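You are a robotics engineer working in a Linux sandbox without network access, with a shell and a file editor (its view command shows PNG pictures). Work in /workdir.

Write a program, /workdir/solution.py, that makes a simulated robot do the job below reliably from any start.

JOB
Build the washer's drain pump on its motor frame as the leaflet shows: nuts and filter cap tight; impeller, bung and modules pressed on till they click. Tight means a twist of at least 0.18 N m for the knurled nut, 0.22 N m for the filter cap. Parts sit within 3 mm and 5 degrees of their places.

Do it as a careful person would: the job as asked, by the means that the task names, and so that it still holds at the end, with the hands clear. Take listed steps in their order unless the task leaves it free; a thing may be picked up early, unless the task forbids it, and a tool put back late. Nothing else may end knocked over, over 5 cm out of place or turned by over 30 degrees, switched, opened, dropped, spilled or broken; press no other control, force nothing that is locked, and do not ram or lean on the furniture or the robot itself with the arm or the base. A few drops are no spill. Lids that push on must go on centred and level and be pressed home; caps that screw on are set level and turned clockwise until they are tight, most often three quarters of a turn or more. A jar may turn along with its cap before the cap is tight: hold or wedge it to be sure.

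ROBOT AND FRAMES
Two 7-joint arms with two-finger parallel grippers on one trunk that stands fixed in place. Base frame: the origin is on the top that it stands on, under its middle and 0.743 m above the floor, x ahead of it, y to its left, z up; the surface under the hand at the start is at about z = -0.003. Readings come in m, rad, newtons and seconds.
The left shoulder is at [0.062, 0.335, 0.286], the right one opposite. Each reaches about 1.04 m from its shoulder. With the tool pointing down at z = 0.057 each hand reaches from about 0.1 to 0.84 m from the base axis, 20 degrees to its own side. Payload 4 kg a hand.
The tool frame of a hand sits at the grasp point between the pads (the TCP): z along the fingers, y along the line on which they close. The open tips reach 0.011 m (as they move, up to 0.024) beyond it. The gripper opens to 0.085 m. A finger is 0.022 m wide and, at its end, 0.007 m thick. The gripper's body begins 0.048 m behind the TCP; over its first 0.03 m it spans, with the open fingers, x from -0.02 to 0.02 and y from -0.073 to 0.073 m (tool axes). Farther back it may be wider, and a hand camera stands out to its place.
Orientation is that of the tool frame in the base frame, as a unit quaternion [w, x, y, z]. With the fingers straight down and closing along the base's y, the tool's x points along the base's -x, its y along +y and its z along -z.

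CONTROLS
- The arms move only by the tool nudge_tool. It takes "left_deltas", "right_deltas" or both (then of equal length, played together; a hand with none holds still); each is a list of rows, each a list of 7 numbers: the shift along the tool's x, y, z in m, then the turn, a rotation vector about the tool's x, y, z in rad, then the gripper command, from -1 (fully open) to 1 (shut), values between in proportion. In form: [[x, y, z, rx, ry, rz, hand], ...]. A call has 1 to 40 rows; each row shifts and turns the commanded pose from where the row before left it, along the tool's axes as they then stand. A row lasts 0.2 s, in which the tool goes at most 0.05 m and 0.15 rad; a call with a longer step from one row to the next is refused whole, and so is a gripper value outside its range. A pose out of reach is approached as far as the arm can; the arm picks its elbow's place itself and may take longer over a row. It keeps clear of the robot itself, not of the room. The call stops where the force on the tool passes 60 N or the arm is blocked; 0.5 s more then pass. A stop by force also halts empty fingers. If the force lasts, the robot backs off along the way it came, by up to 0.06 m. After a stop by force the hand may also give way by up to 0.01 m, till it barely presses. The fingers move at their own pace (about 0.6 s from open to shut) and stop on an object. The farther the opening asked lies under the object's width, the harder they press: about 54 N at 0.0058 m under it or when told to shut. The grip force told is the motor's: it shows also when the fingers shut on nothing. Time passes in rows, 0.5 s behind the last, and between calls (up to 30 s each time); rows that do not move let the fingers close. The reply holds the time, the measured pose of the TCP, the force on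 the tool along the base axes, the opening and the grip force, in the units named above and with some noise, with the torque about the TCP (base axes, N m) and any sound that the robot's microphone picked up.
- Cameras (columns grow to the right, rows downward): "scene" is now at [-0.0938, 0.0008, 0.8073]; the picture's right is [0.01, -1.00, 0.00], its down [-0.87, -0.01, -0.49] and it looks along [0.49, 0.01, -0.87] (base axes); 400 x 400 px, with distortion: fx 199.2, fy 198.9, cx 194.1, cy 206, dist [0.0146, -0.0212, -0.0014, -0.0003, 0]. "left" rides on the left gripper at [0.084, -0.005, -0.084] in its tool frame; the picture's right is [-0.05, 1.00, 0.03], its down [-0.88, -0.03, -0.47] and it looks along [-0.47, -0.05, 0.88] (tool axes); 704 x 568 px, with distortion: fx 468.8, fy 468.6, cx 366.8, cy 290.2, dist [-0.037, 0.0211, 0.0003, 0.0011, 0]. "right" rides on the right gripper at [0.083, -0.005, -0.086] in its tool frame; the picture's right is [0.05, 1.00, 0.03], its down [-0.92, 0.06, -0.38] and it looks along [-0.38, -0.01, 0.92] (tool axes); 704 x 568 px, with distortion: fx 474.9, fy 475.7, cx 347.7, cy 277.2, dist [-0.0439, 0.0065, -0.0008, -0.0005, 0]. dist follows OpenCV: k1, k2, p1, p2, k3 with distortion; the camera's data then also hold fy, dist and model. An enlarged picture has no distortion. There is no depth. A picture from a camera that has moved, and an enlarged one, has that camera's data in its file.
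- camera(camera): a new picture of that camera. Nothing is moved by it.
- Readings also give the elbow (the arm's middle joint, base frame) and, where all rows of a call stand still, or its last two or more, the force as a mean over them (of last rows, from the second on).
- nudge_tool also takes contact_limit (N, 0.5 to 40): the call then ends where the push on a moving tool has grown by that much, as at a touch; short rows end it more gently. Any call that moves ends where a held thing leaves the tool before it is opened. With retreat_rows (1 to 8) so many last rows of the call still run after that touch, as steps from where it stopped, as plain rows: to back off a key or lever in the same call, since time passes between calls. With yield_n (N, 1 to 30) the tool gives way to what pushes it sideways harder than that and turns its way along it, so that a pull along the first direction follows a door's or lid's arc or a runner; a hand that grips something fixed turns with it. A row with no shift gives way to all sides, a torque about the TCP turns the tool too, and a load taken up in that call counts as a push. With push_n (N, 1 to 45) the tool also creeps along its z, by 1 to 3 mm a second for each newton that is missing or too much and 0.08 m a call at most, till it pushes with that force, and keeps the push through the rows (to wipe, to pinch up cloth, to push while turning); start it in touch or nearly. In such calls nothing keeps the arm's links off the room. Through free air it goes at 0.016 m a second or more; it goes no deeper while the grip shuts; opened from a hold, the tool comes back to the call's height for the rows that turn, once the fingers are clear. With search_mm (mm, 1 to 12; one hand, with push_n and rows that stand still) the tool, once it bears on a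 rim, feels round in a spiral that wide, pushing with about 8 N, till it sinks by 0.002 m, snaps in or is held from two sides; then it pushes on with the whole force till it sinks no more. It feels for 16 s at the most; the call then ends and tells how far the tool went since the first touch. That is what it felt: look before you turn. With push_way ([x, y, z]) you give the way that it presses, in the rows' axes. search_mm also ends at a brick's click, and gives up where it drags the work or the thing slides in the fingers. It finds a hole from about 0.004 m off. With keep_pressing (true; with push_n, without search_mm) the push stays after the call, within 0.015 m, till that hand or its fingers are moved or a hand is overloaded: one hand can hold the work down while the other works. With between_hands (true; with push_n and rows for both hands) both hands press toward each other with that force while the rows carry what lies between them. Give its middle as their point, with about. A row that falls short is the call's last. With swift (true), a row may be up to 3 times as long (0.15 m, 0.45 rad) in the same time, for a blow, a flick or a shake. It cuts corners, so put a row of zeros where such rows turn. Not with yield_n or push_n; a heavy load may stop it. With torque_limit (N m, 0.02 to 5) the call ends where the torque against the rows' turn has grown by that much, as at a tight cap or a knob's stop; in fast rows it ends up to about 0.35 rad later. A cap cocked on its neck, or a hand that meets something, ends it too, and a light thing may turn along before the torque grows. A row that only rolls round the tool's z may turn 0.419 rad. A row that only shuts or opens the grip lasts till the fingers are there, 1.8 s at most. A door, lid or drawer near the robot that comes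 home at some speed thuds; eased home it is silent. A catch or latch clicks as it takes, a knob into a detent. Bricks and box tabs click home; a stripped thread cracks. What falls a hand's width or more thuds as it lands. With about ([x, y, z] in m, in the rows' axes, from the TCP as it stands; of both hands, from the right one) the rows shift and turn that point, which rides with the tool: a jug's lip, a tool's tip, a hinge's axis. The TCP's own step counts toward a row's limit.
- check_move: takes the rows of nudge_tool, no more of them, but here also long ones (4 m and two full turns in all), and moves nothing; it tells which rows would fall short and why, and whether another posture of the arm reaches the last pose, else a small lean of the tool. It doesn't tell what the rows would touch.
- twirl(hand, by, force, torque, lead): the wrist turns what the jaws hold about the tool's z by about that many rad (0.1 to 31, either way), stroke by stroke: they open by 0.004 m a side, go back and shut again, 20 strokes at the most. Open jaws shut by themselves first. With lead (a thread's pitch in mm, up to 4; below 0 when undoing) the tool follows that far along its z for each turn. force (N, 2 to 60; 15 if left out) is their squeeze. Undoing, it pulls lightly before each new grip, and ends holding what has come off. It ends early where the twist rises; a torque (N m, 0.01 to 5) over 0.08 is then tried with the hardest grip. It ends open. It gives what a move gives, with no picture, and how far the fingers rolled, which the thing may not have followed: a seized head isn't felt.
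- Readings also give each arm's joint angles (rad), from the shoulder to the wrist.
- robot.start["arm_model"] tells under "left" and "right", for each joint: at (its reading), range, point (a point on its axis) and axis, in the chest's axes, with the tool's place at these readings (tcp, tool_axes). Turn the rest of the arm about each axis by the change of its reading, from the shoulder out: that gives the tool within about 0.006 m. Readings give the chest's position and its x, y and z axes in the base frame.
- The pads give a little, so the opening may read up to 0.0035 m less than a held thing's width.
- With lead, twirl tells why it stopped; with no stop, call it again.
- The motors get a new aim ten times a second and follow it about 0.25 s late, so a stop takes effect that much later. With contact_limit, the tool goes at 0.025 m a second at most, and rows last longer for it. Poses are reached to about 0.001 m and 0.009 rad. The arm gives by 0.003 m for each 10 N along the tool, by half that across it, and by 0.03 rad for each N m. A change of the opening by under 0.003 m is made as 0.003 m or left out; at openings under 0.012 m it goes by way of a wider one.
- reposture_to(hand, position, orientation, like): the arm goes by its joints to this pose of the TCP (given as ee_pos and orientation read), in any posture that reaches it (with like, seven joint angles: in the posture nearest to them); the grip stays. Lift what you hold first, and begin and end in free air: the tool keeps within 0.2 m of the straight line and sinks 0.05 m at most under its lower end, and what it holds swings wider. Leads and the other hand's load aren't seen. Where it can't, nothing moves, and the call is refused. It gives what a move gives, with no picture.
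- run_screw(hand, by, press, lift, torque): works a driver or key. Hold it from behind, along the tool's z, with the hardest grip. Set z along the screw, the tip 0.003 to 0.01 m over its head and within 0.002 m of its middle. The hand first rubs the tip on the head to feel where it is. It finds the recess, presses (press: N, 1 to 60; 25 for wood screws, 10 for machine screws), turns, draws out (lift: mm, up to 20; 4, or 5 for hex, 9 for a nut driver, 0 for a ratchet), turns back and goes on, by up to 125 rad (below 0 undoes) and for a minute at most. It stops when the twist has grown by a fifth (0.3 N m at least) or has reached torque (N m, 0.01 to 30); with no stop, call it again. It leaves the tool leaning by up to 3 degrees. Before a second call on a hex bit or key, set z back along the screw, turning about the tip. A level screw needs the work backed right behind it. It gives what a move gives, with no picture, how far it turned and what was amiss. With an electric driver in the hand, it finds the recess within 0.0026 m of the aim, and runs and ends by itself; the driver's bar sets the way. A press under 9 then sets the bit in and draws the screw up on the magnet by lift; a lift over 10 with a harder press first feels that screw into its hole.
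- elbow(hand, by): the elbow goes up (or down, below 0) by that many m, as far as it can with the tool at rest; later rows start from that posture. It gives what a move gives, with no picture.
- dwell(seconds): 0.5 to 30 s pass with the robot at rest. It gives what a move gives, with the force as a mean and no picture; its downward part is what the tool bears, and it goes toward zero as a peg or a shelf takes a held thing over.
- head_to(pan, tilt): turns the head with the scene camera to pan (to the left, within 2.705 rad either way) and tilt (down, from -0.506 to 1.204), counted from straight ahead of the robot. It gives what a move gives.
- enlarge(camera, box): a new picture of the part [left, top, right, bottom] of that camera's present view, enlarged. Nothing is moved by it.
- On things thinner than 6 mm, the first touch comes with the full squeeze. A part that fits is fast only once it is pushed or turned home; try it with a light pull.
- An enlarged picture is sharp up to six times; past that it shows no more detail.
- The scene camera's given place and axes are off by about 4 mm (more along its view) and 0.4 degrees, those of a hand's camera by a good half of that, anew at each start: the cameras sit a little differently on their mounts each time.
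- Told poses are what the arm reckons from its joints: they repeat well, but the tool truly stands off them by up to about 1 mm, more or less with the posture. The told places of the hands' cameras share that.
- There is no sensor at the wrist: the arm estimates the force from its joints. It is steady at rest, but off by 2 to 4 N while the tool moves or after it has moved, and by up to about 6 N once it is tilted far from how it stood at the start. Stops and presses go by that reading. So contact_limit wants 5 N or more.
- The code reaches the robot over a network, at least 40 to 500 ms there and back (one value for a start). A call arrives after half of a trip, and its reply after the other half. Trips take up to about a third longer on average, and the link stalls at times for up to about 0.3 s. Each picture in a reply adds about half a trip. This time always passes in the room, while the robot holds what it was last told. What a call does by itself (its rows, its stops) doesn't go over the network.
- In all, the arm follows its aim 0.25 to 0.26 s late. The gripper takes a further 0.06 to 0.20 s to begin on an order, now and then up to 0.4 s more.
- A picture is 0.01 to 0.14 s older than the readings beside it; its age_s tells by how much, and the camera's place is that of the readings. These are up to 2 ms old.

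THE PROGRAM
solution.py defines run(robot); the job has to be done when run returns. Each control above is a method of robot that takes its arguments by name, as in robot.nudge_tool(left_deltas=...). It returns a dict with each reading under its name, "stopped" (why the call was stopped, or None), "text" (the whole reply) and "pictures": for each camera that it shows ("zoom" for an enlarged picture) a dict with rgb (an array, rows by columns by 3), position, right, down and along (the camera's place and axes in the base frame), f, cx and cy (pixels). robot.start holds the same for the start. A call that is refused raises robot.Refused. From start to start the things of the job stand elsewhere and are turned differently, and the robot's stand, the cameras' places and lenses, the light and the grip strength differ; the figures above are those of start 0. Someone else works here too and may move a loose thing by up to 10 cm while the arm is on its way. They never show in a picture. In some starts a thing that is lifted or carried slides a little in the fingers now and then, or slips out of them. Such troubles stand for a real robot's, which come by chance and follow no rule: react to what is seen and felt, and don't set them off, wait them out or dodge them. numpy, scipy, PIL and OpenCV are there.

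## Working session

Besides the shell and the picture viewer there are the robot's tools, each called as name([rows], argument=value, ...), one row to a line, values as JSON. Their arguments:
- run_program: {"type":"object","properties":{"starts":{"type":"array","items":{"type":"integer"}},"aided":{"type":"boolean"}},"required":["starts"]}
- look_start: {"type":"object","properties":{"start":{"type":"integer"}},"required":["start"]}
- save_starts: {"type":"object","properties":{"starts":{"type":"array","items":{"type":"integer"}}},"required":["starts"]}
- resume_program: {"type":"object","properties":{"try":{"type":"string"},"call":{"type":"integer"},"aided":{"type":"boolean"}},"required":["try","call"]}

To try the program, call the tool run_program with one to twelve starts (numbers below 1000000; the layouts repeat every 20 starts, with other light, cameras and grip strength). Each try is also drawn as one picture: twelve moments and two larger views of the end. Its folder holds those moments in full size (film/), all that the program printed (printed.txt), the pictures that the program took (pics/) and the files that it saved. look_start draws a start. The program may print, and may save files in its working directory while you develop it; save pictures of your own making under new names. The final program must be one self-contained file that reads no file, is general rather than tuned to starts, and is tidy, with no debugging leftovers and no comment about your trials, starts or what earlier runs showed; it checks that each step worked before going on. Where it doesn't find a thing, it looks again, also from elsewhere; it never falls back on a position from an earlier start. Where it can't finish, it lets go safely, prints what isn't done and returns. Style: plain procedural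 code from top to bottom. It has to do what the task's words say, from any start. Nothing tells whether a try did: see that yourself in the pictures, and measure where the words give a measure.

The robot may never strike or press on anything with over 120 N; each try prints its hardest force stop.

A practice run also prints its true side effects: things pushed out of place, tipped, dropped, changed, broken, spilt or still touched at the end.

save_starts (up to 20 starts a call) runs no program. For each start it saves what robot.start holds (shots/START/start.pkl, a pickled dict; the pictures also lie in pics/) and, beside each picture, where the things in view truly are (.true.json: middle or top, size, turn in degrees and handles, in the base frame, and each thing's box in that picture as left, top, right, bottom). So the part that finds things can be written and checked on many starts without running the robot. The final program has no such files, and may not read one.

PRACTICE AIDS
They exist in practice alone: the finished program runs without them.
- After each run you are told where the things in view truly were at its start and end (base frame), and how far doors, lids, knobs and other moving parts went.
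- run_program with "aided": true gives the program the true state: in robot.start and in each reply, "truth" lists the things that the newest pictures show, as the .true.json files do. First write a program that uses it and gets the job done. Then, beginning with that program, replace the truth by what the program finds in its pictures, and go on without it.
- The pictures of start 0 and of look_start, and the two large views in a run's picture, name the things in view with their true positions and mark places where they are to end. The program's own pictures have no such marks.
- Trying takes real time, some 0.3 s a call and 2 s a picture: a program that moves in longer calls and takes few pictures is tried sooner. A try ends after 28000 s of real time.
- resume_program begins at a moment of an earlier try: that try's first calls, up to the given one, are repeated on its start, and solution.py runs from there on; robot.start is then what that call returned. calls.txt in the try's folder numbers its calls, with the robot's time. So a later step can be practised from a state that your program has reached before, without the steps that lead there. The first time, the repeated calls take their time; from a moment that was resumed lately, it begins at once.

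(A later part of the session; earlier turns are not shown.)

```bash
cd /workdir && cat src/85_hold.py src/90_fit.py dev/wrap.py dev/drop.py
```

```text
# ---------------------------------------------------------------- holding a part
# An arm's hold has the part, its pose in the tool's frame, and how it looked when it was gripped.

SQUEEZES = {"gasket": 6 * MM, "seal": 3.5 * MM, "buffer": 3 * MM}


def pinched(kind, grasp, width):
    """A part's shape between the jaws, which squeeze rubber rings oval."""
    strain = np.clip(0.75 * (1 - width / width_of(kind)), 0, 0.05) * (kind in SQUEEZES)
    across, along = grasp[:3, 1], np.cross(grasp[:3, 1], Z)
    return placed(shape_of(kind), pose(axes=np.eye(3) + strain * (0.4 * np.outer(along, along) - np.outer(across, across))))


def take(part, hand, grasp):
    """Grip a part and lift it."""
    kind, (span, _) = part["kind"], jaws_for(part["kind"], part["pose"])
    opening, closed = span + 0.008, span - SQUEEZES.get(kind, 0.01)
    # The spout of a housing on its side is in the way from above, so there the hand comes along its fingers.
    back = pose(HOVER * (-(part["pose"] @ grasp)[:3, 2] if kind == "housing" else Z))
    park(other(hand))
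    travel(hand, back @ part["pose"] @ grasp, opening)
    sight(hand, part)
    target = part["pose"] @ grasp
    move(hand, raised(back @ target, -0.005))
    move(hand, target, stride=0.005, contact_limit=8)
    if tool(hand)[2, 3] - target[2, 3] > 0.0025:
        note("blocked at", (tool(hand)[:3, 3] - target[:3, 3]) / MM)
        move(hand, back @ target)
        part["barred"].append((hand, target))
        raise Trouble(f"the fingers met something on the way to the {kind}")
    if kind == "gasket":
        # This soft ring holds only if the tips reach right down, so they feel for what it lies on.
        move(hand, raised(target, -0.01), stride=0.002, contact_limit=6)
        move(hand, raised(target, tool(hand)[2, 3] - target[2, 3] + tip_reach(closed) - tip_reach(opening) + 0.5 * MM))
    width = grip(hand, closed)
    view = look(hand, corners(shape_of(kind, part["pose"])), 0.012)
    shape, ray = pinched(kind, grasp, width), part["pose"][:3, 3] - view["eye"][:3, 3]
    # The flatter the view, the less the bench's height tells about the part's distance.
    lift = 0.15 * MM * (ray[:2] @ ray[:2]) / ray[2] ** 2
    where, support = fit([view], shape, part["pose"], [2 * MM, 2 * MM, lift, 0.002, 0.002, 0.05], things(part))
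    note("gripped %.1f of %.1f, %.0f N, %.2f" % (width / MM, span / MM, reading(hand, "grip_force"), support), (inverse(target) @ tool(hand))[:3, 3] / MM, (inverse(target) @ (where - part["pose"]))[:3, 3] / MM)
    if support < 0.3 and kind != "gasket" or not -0.008 < width - span < 0.002:
        grip(hand, opening)
        move(hand, back @ target, stride=0.02)
        part["barred"].append((hand, target))
        lose(part, part["pose"][:3, 3], "is not between the fingers")
    looks, support = fit([view], shape, where, [MM] * 3 + [0.02] * 3, things(part), 0.6 * MM)
    arms[hand]["hold"] = dict(part=part, shape=shape, span=span, width=width, gone=False, tries=0,
                              support=support, looks=inverse(view["tool"]) @ looks,
                              pose=inverse(view["tool"]) @ (part["pose"] if kind == "gasket" else where))
    part["pose"] = None
    move(hand, raised(aim(hand), 0.04), stride=0.008)
    check_hold(hand)


def drag(part, hand, touch, way):
    """Drag a part by that way with the shut fingers on its top, and see where it comes to lie."""
    park(other(hand))
    travel(hand, raised(part["pose"] @ touch, HOVER), 0.04)
    sight(hand, part)
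    target, middle = part["pose"] @ touch, apply(part["pose"], middle_of(part["kind"]))
    follow(hand, [raised(target, HOVER - 0.005)] * 4, 0)
    move(hand, raised(target, -0.012), stride=0.004, contact_limit=6)
    note("drag from", (tool(hand) - target)[:3, 3] / MM)
    part.update(pose=None, last=middle + way, barred=[])
    if tool(hand)[2, 3] < target[2, 3] + 0.006:
        follow(hand, [aim(hand)] * 3 + line(aim(hand), pose(way) @ aim(hand), 0.004),
               push_n=8, push_way=(-aim(hand)[2, :3]).tolist())
    note("dragged", (tool(hand) - target)[:3, 3] / MM, reading(hand, "wrist_force"), part["last"] / MM, extra(state["reply"]))
    move(hand, raised(tool(hand), HOVER), stride=0.01)
    find_again(part)


def outline_gap(view, shape, a, b):
    """How far apart the outlines lie that a shape has in the view at two poses."""
    first, second = ((project(view, apply(where, corners(shape))) @ circle(1, 0)[:, :2].T).max(0) for where in (a, b))
    return np.abs(first - second).max() * gap(view["eye"], a)[0] / view["f"]


def slip_seen(view, hold):
    """How a held part has moved in the tool's frame since it was gripped; None if it does not show."""
    shape, covers = hold["shape"], things()
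    before = view["tool"] @ hold["looks"]
    share, seen = paint_share(view, placed(shape, view["tool"] @ hold["pose"]), "red", covers)
    if seen < 0.5:
        note("hidden %.2f" % seen)
        return np.eye(4)
    if hold["part"]["kind"] == "gasket":
        note("gasket share %.2f" % share)
        return np.eye(4) if share > 0.25 else None
    _, kept = fit([view], shape, before, [0.05 * MM] * 3 + [0.002] * 3, covers, 0.4 * MM)
    note("kept %.2f/%.2f" % (kept, hold["support"]))
    if kept > 0.85 * hold["support"]:
        return np.eye(4)
    pinch = view["tool"] @ pose((tip_reach(hold["width"]) - 0.004) * Z)
    across, best = unit(pinch[:3, 1] * [1, 1, 0]), []
    for tilts, play in (([0], 0.002), ([0, -0.2, 0.2, -0.45, 0.45, -0.8, 0.8], 0.15)):
        fits = [fit([view], shape, raised(pinch @ spin(tilt * Y) @ inverse(pinch) @ before, shift),
                    [0.1 * MM, 0.3 * MM, 3 * MM, play / 15, play, play / 15], covers,
                    axes=np.c_[np.cross(across, Z), across, Z], pivot=(inverse(before) @ pinch)[:3, 3])
                for tilt in tilts for shift in (0, -0.004, -0.009, 0.004, 0.009)]
        best.append(max(fits, key=lambda entry: entry[1] - np.dot(gap(entry[0], before), (8, 0.2))))
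    (slid, _), (swung, support) = best
    note("slip %.2f %.2f" % (best[0][1], support), (slid - before)[:3, 3] / MM, np.degrees(turn_vector(inverse(view["tool"]) @ swung @ inverse(hold["looks"]))), "gap %.2f" % (outline_gap(view, shape, slid, swung) / MM))
    if max(support, kept) < 0.5 * hold["support"]:
        return None
    # Light and shade shift the edges a little, which must not pass for a swing.
    where = swung if outline_gap(view, shape, slid, swung) > 0.7 * MM else slid
    return inverse(view["tool"]) @ where @ inverse(hold["looks"]) if support > kept + 0.1 else np.eye(4)


def check_hold(hand, strict=True):
    """See how the part now sits in the fingers. Returns its pose in the tool's frame."""
    hold = arms[hand]["hold"]
    slip = slip_seen(look(hand, corners(shape_of(hold["part"]["kind"], tool(hand) @ hold["pose"])), 0.012), hold)
    if slip is None and hold["gone"] or reading(hand, "grip_width") < hold["width"] - 0.005:
        release(hand, None)
        lose(hold["part"], np.r_[tool(hand)[:2, 3], world["level"]], "slipped out of the fingers")
    if slip is not None:
        hold.update(pose=slip @ hold["pose"], looks=slip @ hold["looks"])
    elif strict:
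        raise Trouble(f"the {hold['part']['kind']} has swung round in the fingers")
    return hold["pose"]


def release(hand, where):
    """Take the push off, open the fingers and draw them up from the part, which stays at that pose."""
    part, span = arms[hand]["hold"]["part"], arms[hand]["hold"]["span"]
    if tool(hand)[2, 3] - aim(hand)[2, 3] > MM:
        move(hand, tool(hand))
    # The gasket clings to the pads; stretched round the collar, it stays behind as they rise.
    grip(hand, span + (0.026 if part["kind"] == "gasket" else 0.008))
    arms[hand]["hold"], part["pose"] = None, where
    clear = raised(aim(hand), 0.02)
    cruise(hand, line(aim(hand), clear, 0.004) + line(clear, within_reach(hand, raised(aim(hand), HOVER)), 0.02))


def set_down(hand, goal):
    """Put the held part on the bench."""
    kind = arms[hand]["hold"]["part"]["kind"]
    travel(hand, raised(leaving(kind, goal, inverse(arms[hand]["hold"]["pose"])), 0.035))
    move(hand, raised(leaving(kind, goal, inverse(check_hold(hand, False))), 0.028))
    move(hand, raised(aim(hand), -0.032), stride=0.003, contact_limit=6)
    release(hand, goal)


def let_go(hand):
    """Put down on a free spot whatever the hand still holds; what does not come away is left where it is."""
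    if not arms[hand]["hold"]:
        return
    held, maps, kind = check_hold(hand, False), obstacles(), arms[hand]["hold"]["part"]["kind"]
    arms[hand]["hold"]["tries"] += 1
    if arms[hand]["hold"]["tries"] > 2:
        return release(hand, tool(hand) @ held)
    points = hand_points(hand, arms[hand]["hold"]["span"] + 0.008)
    downs = [turn(angle * Z) @ down for down in KINDS[kind]["downs"]
             for angle in np.arange(0, 6.2, 7 if down[2] else 2 * np.pi * (KINDS[kind]["period"] or 1 / 12))]
    rests = [resting(kind, spot, down, yaw) for spot in free_spots(maps) for down in downs for yaw in np.arange(12) * np.pi / 6]
    arms[hand]["hold"]["part"]["examined"] = False
    set_down(hand, min(rests, key=lambda rest: effort(hand, leaving(kind, rest, inverse(held)), maps, points)
                       - 0.4 * rest[2, 2] + 9 * (not is_free(kind, rest, maps[3]))))


# ---------------------------------------------------------------- fitting a part

def frame_shift(hand):
    """How the frame stands off its mapped pose for this hand's camera in the arm's present posture."""
    covers = things()[len(SHAPES["frame"]):]
    if arms[hand]["hold"]:
        covers += shape_of(arms[hand]["hold"]["part"]["kind"], tool(hand) @ arms[hand]["hold"]["pose"])
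    frame = arms[hand]["frame"]
    where, support = fit([look(hand)], shape_of("frame"), frame, [0.7 * MM, 0.7 * MM, 0.1 * MM, 0.001, 0.001, 0.003], covers)
    note("frame %.2f" % support, (where[:3, 3] - frame[:3, 3]) / MM)
    return (where if support > 0.4 else frame) @ inverse(world["frame"])


def clicked(reply):
    return any(sound in str(reply.get("heard")) for sound in ("snap", "click"))


def push(hand, force, **options):
    """Press straight down. Returns the reply."""
    reply = follow(hand, [aim(hand)] * 8, push_n=force, push_way=(-aim(hand)[2, :3]).tolist(), **options)
    note("push", force, options, reading(hand, "wrist_force"), extra(reply))
    return reply


def click_home(hand):
    """Press harder and harder. Returns whether a click was heard."""
    for force in (14, 24, 34, 45):
        reply = push(hand, force)
        if clicked(reply) or reply["stopped"]:
            break
    return clicked(reply)


def upright(hand, held, goal, period):
    """The tool's pose that brings the held part to the goal with the least turn that its symmetry allows."""
    twist = yaw_of(inverse(goal) @ tool(hand) @ held)
    return goal @ spin((twist - (wrap(twist, 2 * np.pi * period) if period else 0)) * Z) @ inverse(held)


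def circles(target, radius, high, low, turns):
    """Poses that wind round the target from one height over it to another, and end in the middle."""
    offsets = np.tile(circle(radius, 0, 9), (turns, 1)) + np.linspace(high, low, 9 * turns)[:, None] * Z
    return [pose(offset) @ target for offset in offsets] + [raised(target, low)] * 2


def lower_ring(hand, target, depth):
    """Work a rubber ring down in small circles, as it catches on every edge. Returns whether it is home."""
    kind = arms[hand]["hold"]["part"]["kind"]
    seat = target @ arms[hand]["hold"]["pose"]
    if kind == "gasket":
        # On the collar's rim the grip eases, so that the ring gets round.
        move(hand, raised(target, depth - 0.003))
        grip(hand, width_of(kind) - 2.5 * MM)
        cruise(hand, circles(target, 2.5 * MM, depth - 0.004, 0, 4))
        return True
    cruise(hand, circles(target, MM, depth, depth - 0.006, 3))
    note("tip", (tool(hand)[:3, 3] - target[:3, 3] - depth * Z) / MM, reading(hand, "wrist_force"))
    if (tool(hand) @ check_hold(hand))[2, 2] < np.cos(0.13):
        return False
    cruise(hand, circles(target, MM, depth - 0.006, -MM, 4))
    note("lowered", (tool(hand)[:3, 3] - target[:3, 3]) / MM, reading(hand, "wrist_force"))
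    # The seal grips the shaft by now and would take the rotor along if it were drawn back.
    return kind == "seal" or gap(tool(hand) @ check_hold(hand), seat)[0] < 0.003


def lower(hand, target, depth):
    """Lower the held part by that depth onto its pins, feeling for them if need be. Returns whether it is home."""
    kind, held = arms[hand]["hold"]["part"]["kind"], arms[hand]["hold"]["pose"]
    slack = depth - 0.7 * MM if kind in CLICKS else (2.5 + 1.4 * THREADS[kind][0]) * MM if kind in THREADS else 1.8 * MM
    move(hand, raised(target, depth + 0.008))
    move(hand, raised(target, depth + 0.003))
    if kind in SQUEEZES:
        return lower_ring(hand, target, depth)
    home = clicked(move(hand, raised(target, -0.003), stride=0.003, contact_limit=8))
    note("lowered", (tool(hand)[:3, 3] - target[:3, 3]) / MM, reading(hand, "wrist_force"), state["reply"]["stopped"] is not None, state["reply"].get("heard"))
    if tool(hand)[2, 3] - target[2, 3] > min(slack, 0.0065):
        home = clicked(push(hand, 12, search_mm=3))
        note("searched", (tool(hand)[:3, 3] - target[:3, 3]) / MM, "tilt %.1f" % np.degrees(gap(tool(hand), target)[1]), ((tool(hand) - target) @ held)[:3, 3] / MM)
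        # Feeling round leaves the tool leaning, so it is set straight about the part's foot.
        home = clicked(move(hand, pose(((tool(hand) - target) @ held)[:3, 3]) @ target)) or home
    miss = inverse(target @ held) @ tool(hand) @ check_hold(hand)
    if miss[2, 3] > slack or length(miss[:2, 3]) > 0.005:
        return False
    return home or kind not in CLICKS or click_home(hand)


def insert(hand, goal, depth):
    """Take the held part over its pins and leave it at the goal, that depth under their tips."""
    kind = arms[hand]["hold"]["part"]["kind"]
    travel(hand, raised(goal @ inverse(arms[hand]["hold"]["pose"]), depth + 0.016))
    for _ in range(3):
        held = check_hold(hand)
        target = upright(hand, held, frame_shift(hand) @ goal, KINDS[kind]["period"])
        if gap(tool(hand), target)[1] > 0.3:
            raise Trouble(f"the {kind} has turned in the fingers")
        if lower(hand, target, depth):
            note("end", (tool(hand)[:3, 3] - target[:3, 3]) / MM)
            return release(hand, target @ held)
        move(hand, raised(tool(hand), target[2, 3] + depth + 0.014 - tool(hand)[2, 3]), stride=0.008)
    arms[hand]["hold"]["part"]["examined"] = False
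    raise Trouble(f"the {kind} does not go on")


def stand_over(part, height, opening):
    """Bring a hand, opened that wide, over a part on its pins. Returns it and its pose with the tips at that height."""
    maps, options = obstacles(part), []
    targets = [downward(apply(part["seat"], (height + tip_reach(opening)) * Z), side * np.pi / 12) for side in range(24)]
    for hand in HANDS:
        points = hand_points(hand, opening)
        options += [(effort(hand, raised(target, 0.005), maps, points) + np.dot(gap(tool(hand), target), (0.3, 0.005)),
                     hand, target) for target in targets]
    _, hand, target = min(options, key=lambda option: option[0])
    park(other(hand))
    travel(hand, raised(target, 0.04), min(opening + 0.03, OPEN))
    target = frame_shift(hand) @ target
    follow(hand, [raised(target, 0.03)] * 4, opening)
    return hand, target


def press_seal(part):
    """Press the seal down the shaft with the finger tips, twisting it to and fro so that it does not stick.
    Returns the hand and whether the seal got down."""
    opening = 13.5 * MM * world["scale"]
    hand, target = stand_over(part, 11 * MM * world["scale"], opening)
    move(hand, raised(target, -0.003), stride=0.003, contact_limit=8)
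    note("touched", (tool(hand)[:3, 3] - target[:3, 3]) / MM, reading(hand, "wrist_force"), np.degrees(yaw_of(target)))
    for force in (16, 20, 25, 30, 35):
        level = raised(target, aim(hand)[2, 3] - target[2, 3])
        follow(hand, [level @ spin(0.5 * np.sin(phase) * Z) for phase in np.linspace(0, 6 * np.pi, 31)], push_n=force)
        miss = (tool(hand) - target)[:3, 3]
        note("pressed", miss / MM, reading(hand, "wrist_force"), state["reply"]["stopped"])
        if miss[2] < MM:
            break
    move(hand, raised(tool(hand), 0.025 - miss[2]), stride=0.005)
    move(hand, raised(target, HOVER), 0.06)
    return hand, length(miss) < 0.004


def screw_tight(part):
    """Turn down a nut or the cap that rests on its thread. Returns the hand and whether it came tight."""
    kind = part["kind"]
    pitch, torque = THREADS[kind]
    height, opening = (GRIPS[kind][1] - GRIPS[kind][2]) * MM * world["scale"], width_of(kind) + 0.008
    hand, target = stand_over(part, height + tip_reach(width_of(kind)) - tip_reach(opening), opening)
    for _ in range(8):
        move(hand, target, stride=0.004, contact_limit=8)
        stopped = call("twirl", hand=hand, by=13, force=30, torque=torque, lead=pitch)["stopped"]
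        note("twirl", (tool(hand)[:3, 3] - target[:3, 3]) / MM, extra(state["reply"]))
        reckon_aim(hand, True)
        target = target @ spin(yaw_of(inverse(target) @ tool(hand)) * Z)
        if stopped:
            break
    grip(hand, width_of(kind) + 0.012)
    move(hand, raised(aim(hand), HOVER), stride=0.015)
    return hand, "rose to the torque" in str(stopped)


def height_seen(hand, part):
    """How high over its seat the hand's camera shows the part on its pins; infinite if it does not."""
    kind, seat = part["kind"], frame_shift(hand) @ part["seat"]
    poses = [raised(seat, height) @ spin(yaw * Z) for height in np.arange(0, part["depth"] + 0.004, 0.004)
             for yaw in (np.arange(0, np.pi, 0.2) if kind == "cap" else [0])]
    view = look(hand, corners(shape_of(kind, poses[0]) + shape_of(kind, poses[-1])), 0.008)
    where, score = locate(view, kind, poses, 0.003, things(part))
    ray = where[:3, 3] - view["eye"][:3, 3]
    miss = where[:3, 3] - seat[:3, 3]
    miss -= ray * (miss[:2] @ ray[:2]) / (ray[:2] @ ray[:2] + 0.01 * ray @ ray)
    note("pic seat", kind, "%.2f" % score, miss / MM, "%.2f" % length(unit(ray)[:2]))
    return miss[2] if score > 0.45 and length(miss[:2]) < 0.003 and length(unit(ray)[:2]) > 0.3 else np.inf


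def check_seat(hand, part):
    """See, from more sides if in doubt, how high over its seat the part is, and note its pose."""
    height = height_seen(hand, part) if hand else np.inf
    for side in (0.5, -0.5, 1):
        if height > SEATED:
            hand = visit(apply(part["seat"], 2 * middle_of(part["kind"])),
                         side * np.pi + np.array([0, 0.5, -0.5]), (-0.15, 0), (0.17, 0.22))
            height = min(height, height_seen(hand, part) if hand else np.inf)
    part["pose"] = part["seat"] if height <= SEATED else raised(part["seat"], height) if height < 1 else None
    return height


def bring(part):
    """Take a part from wherever it lies and put it on its pins. Returns the hand that did."""
    kind = part["kind"]
    for _ in range(5):
        if not (part["examined"] or examine(part, apply(part["pose"], middle_of(kind)))):
            find_again(part)
        step = plan(part, raised(part["seat"], part["short"]))
        if "drag" in step:
            note("== plan drag", kind, step["hand"], "%.2f" % step["cost"], step["drag"][1] / MM, (part["pose"] @ step["drag"][0])[:3, 2])
            drag(part, step["hand"], *step["drag"])
            continue
        note("== plan", kind, step["hand"], "%.2f" % step["cost"], "lean %.0f" % np.degrees(np.arcsin((part["pose"] @ step["grasp"])[2, 0])), "halfway" * ("halfway" in step))
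        turned = part["pose"][2, 2] < 0.9
        take(part, step["hand"], step["grasp"])
        part["barred"] = []
        if "halfway" not in step:
            insert(step["hand"], step["goal"], part["depth"] - part["short"])
            return step["hand"]
        set_down(step["hand"], step["goal"])
        part["examined"] &= not turned
    raise Trouble(f"no grasp takes the {kind} to its seat")


def fit_part(part):
    """Fit a part, going on from wherever it is now, and check that it sits."""
    kind, seat, hand = part["kind"], part["seat"], None
    if part["pose"] is None:
        find_again(part)
    miss = apply(part["pose"] - seat, middle_of(kind))
    if length(miss[:2]) > 0.003 or kind not in ("seal", *THREADS) and (miss[2] > SEATED or abs(part["pose"][2, 2]) < 0.995):
        hand = bring(part)
    hand, firm = screw_tight(part) if kind in THREADS else press_seal(part) if kind == "seal" else (hand, True)
    if check_seat(hand, part) > SEATED or not firm:
        part["last"] = seat[:3, 3]
        raise Trouble(f"the {kind} is not firmly in its seat")
    part["fitted"] = True


def persist(tries, step, *arguments):
    """Do a step, and after a trouble do it anew with empty hands."""
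    for tries_left in range(tries)[::-1]:
        try:
            for hand in HANDS:
                let_go(hand)
            return step(*arguments)
        except Trouble as trouble:
            note("!!!! TROUBLE", trouble)
            if not tries_left:
                raise


# The leaflet's steps. Per part, in mm on the frame: its seat, the height at which it meets its
# pins, and the height at which the fingers leave it.
STEPS = [
    ("rotor", (0, 0, 24), 42, 24),
    ("coil", (29.7, 0, 24), 54, 24), ("coil", (-29.7, 0, 24), 54, 24),
    ("plate", (0, 0, 56), 101.5, 56),
    ("gasket", (0, 0, 64), 80, 64), ("seal", (0, 0, 64), 88, 74),
    ("impeller", (0, 0, 78), 88, 78),
    ("housing", (0, 0, 72), 101.5, 72),
    ("buffer", (66, 0, 78), 101.5, 78), ("buffer", (-66, 0, 78), 101.5, 78),
    ("nut", (66, 0, 87), 101.5, 92), ("nut", (-66, 0, 87), 101.5, 92),
    ("filter", (0, 0, 100.3), 134, 100.3),
    ("cap", (0, 0, 121), 146, 128),
    ("capacitor", (40, -55, 20), 30, 20), ("cut-out", (-40, -55, 20), 30, 20), ("bung", (0, -45, 92.5), 101.5, 92.5),
]


def run(robot):
    wake(robot)
    try:
        if not resumed():
            parts[:] = [dict(kind=step[0], pose=None, last=0.4 * X, barred=[], examined=False, fitted=False) for step in STEPS]
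            persist(3, survey)
        size = world["scale"] * MM
        for part, (kind, place, entry, left_at) in zip(parts, STEPS):
            if part["fitted"]: continue
            checkpoint()
            part.update(seat=world["frame"] @ pose(size * np.multiply(place, (world["blue side"], 1, 1))),
                        depth=size * (entry - place[2]), short=size * (left_at - place[2]))
            persist(10, fit_part, part)
    except Trouble as trouble:
        print(f"Gave up, as {trouble}. Not fitted:", ", ".join(part["kind"] for part in parts if not part["fitted"]))
    for hand in HANDS:
        try:
            persist(3, park, hand)
        except Trouble as trouble:
            print(f"The {hand} hand is not parked, as {trouble}.")
            grip(hand, OPEN)

# ---- dev logging wrapper
import pickle as _pickle, time as _time, os as _os, copy as _copy
np.set_printoptions(precision=2,suppress=True,linewidth=200)
_LOG=open('log.pkl','wb'); _NOTES=open('notes.txt','w'); _N=[0]
def note(*a):
    print(f"[{_N[0]} {state['reply']['time_s']:.0f}s]",*a,file=_NOTES,flush=True)
_STD=('time_s','left_','right_','chest','head','left j','right j')
def extra(r): return [l for l in r['text'].split('\n') if not l.startswith(_STD)]
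def checkpoint():
    k=sum(bool(p.get('fitted')) for p in parts)
    _pickle.dump((world,arms,parts,{n:state[n] for n in ('cameras','chest')},_N[0]),open(f'ck{k:02d}.pkl','wb')); note('CHECKPOINT',k)
    if k>=_STOP: raise _Done()
class _Done(BaseException): pass
_RESUME=None; _LOST=None; _STOP=99
def resumed(): return bool(_RESUME)
_wake=wake
def wake(robot):
    if not _RESUME: return _wake(robot)
    w,a,p,st,_N[0]=_pickle.load(open(_RESUME,'rb')); world['blue side']=1; world.update(w); arms.update(a); parts[:]=p; [q.setdefault('examined',q['kind'] not in MODULES) for q in p]; state.update(st,robot=robot,reply=robot.start)
    if 'time_s' not in robot.start: call('dwell',seconds=0.5)
    if _LOST:
        for h in HANDS: reckon_aim(h,True); arms[h]['opening']=min(float(reading(h,'grip_width')),OPEN)
        [q for q in parts if not q['fitted']][0].update(pose=None,last=np.array([*_LOST,world['level']]),examined=False)
def _pack(r):
    r=dict(r); r['pictures']={k:dict(p,rgb=cv2.imencode('.png',np.asarray(p['rgb']),[cv2.IMWRITE_PNG_COMPRESSION,1])[1]) for k,p in r.get('pictures',{}).items()}; return r
class _Spy:
    def __init__(s,r): s.r=r; s.start=r.start; s.Refused=r.Refused; _pickle.dump(('start',{},_pack(r.start)),_LOG)
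    def __getattr__(s,n):
        def f(**k):
            _N[0]+=1
            try: r=getattr(s.r,n)(**k)
            except s.r.Refused as e: _pickle.dump((n,k,str(e)),_LOG); note('REFUSED',n,e); raise
            _pickle.dump((n,k,_pack(r)),_LOG); _LOG.flush(); return r
        return f
_run=run
def run(robot):
    try: _run(_Spy(robot))
    except _Done: pass

# ---- dev: drop each listed part once while it is carried
_rng=np.random.default_rng()
_dropped=set(); _cruise=cruise; _fit_part=fit_part
def cruise(hand,poses,opening=None):
    hold=arms[hand]['hold']
    k=hold and [i for i,p in enumerate(parts) if p is hold['part']][0]
    if not hold or k in _dropped or k not in _DROP or length((poses[-1]-aim(hand))[:2,3])<0.05: return _cruise(hand,poses,opening)
    _dropped.add(k); r=int(_rng.integers(0,max(1,int(0.7*len(poses))))); closed=arms[hand]['opening']
    poses=poses[:r+3]; rows=rows_for(hand,poses)
    for row in rows[r:]: row[6]=1-2*min(hold['width']+0.016,OPEN)/OPEN
    call('nudge_tool',**{f'{hand}_deltas':rows[:40]}); reckon_aim(hand,True)
    note('@@@@ DROP',hold['part']['kind'],tool(hand)[:3,3],state['reply'].get('heard')); grip(hand,closed); hold['gone']=True
    raise Trouble('dropped on purpose')
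```

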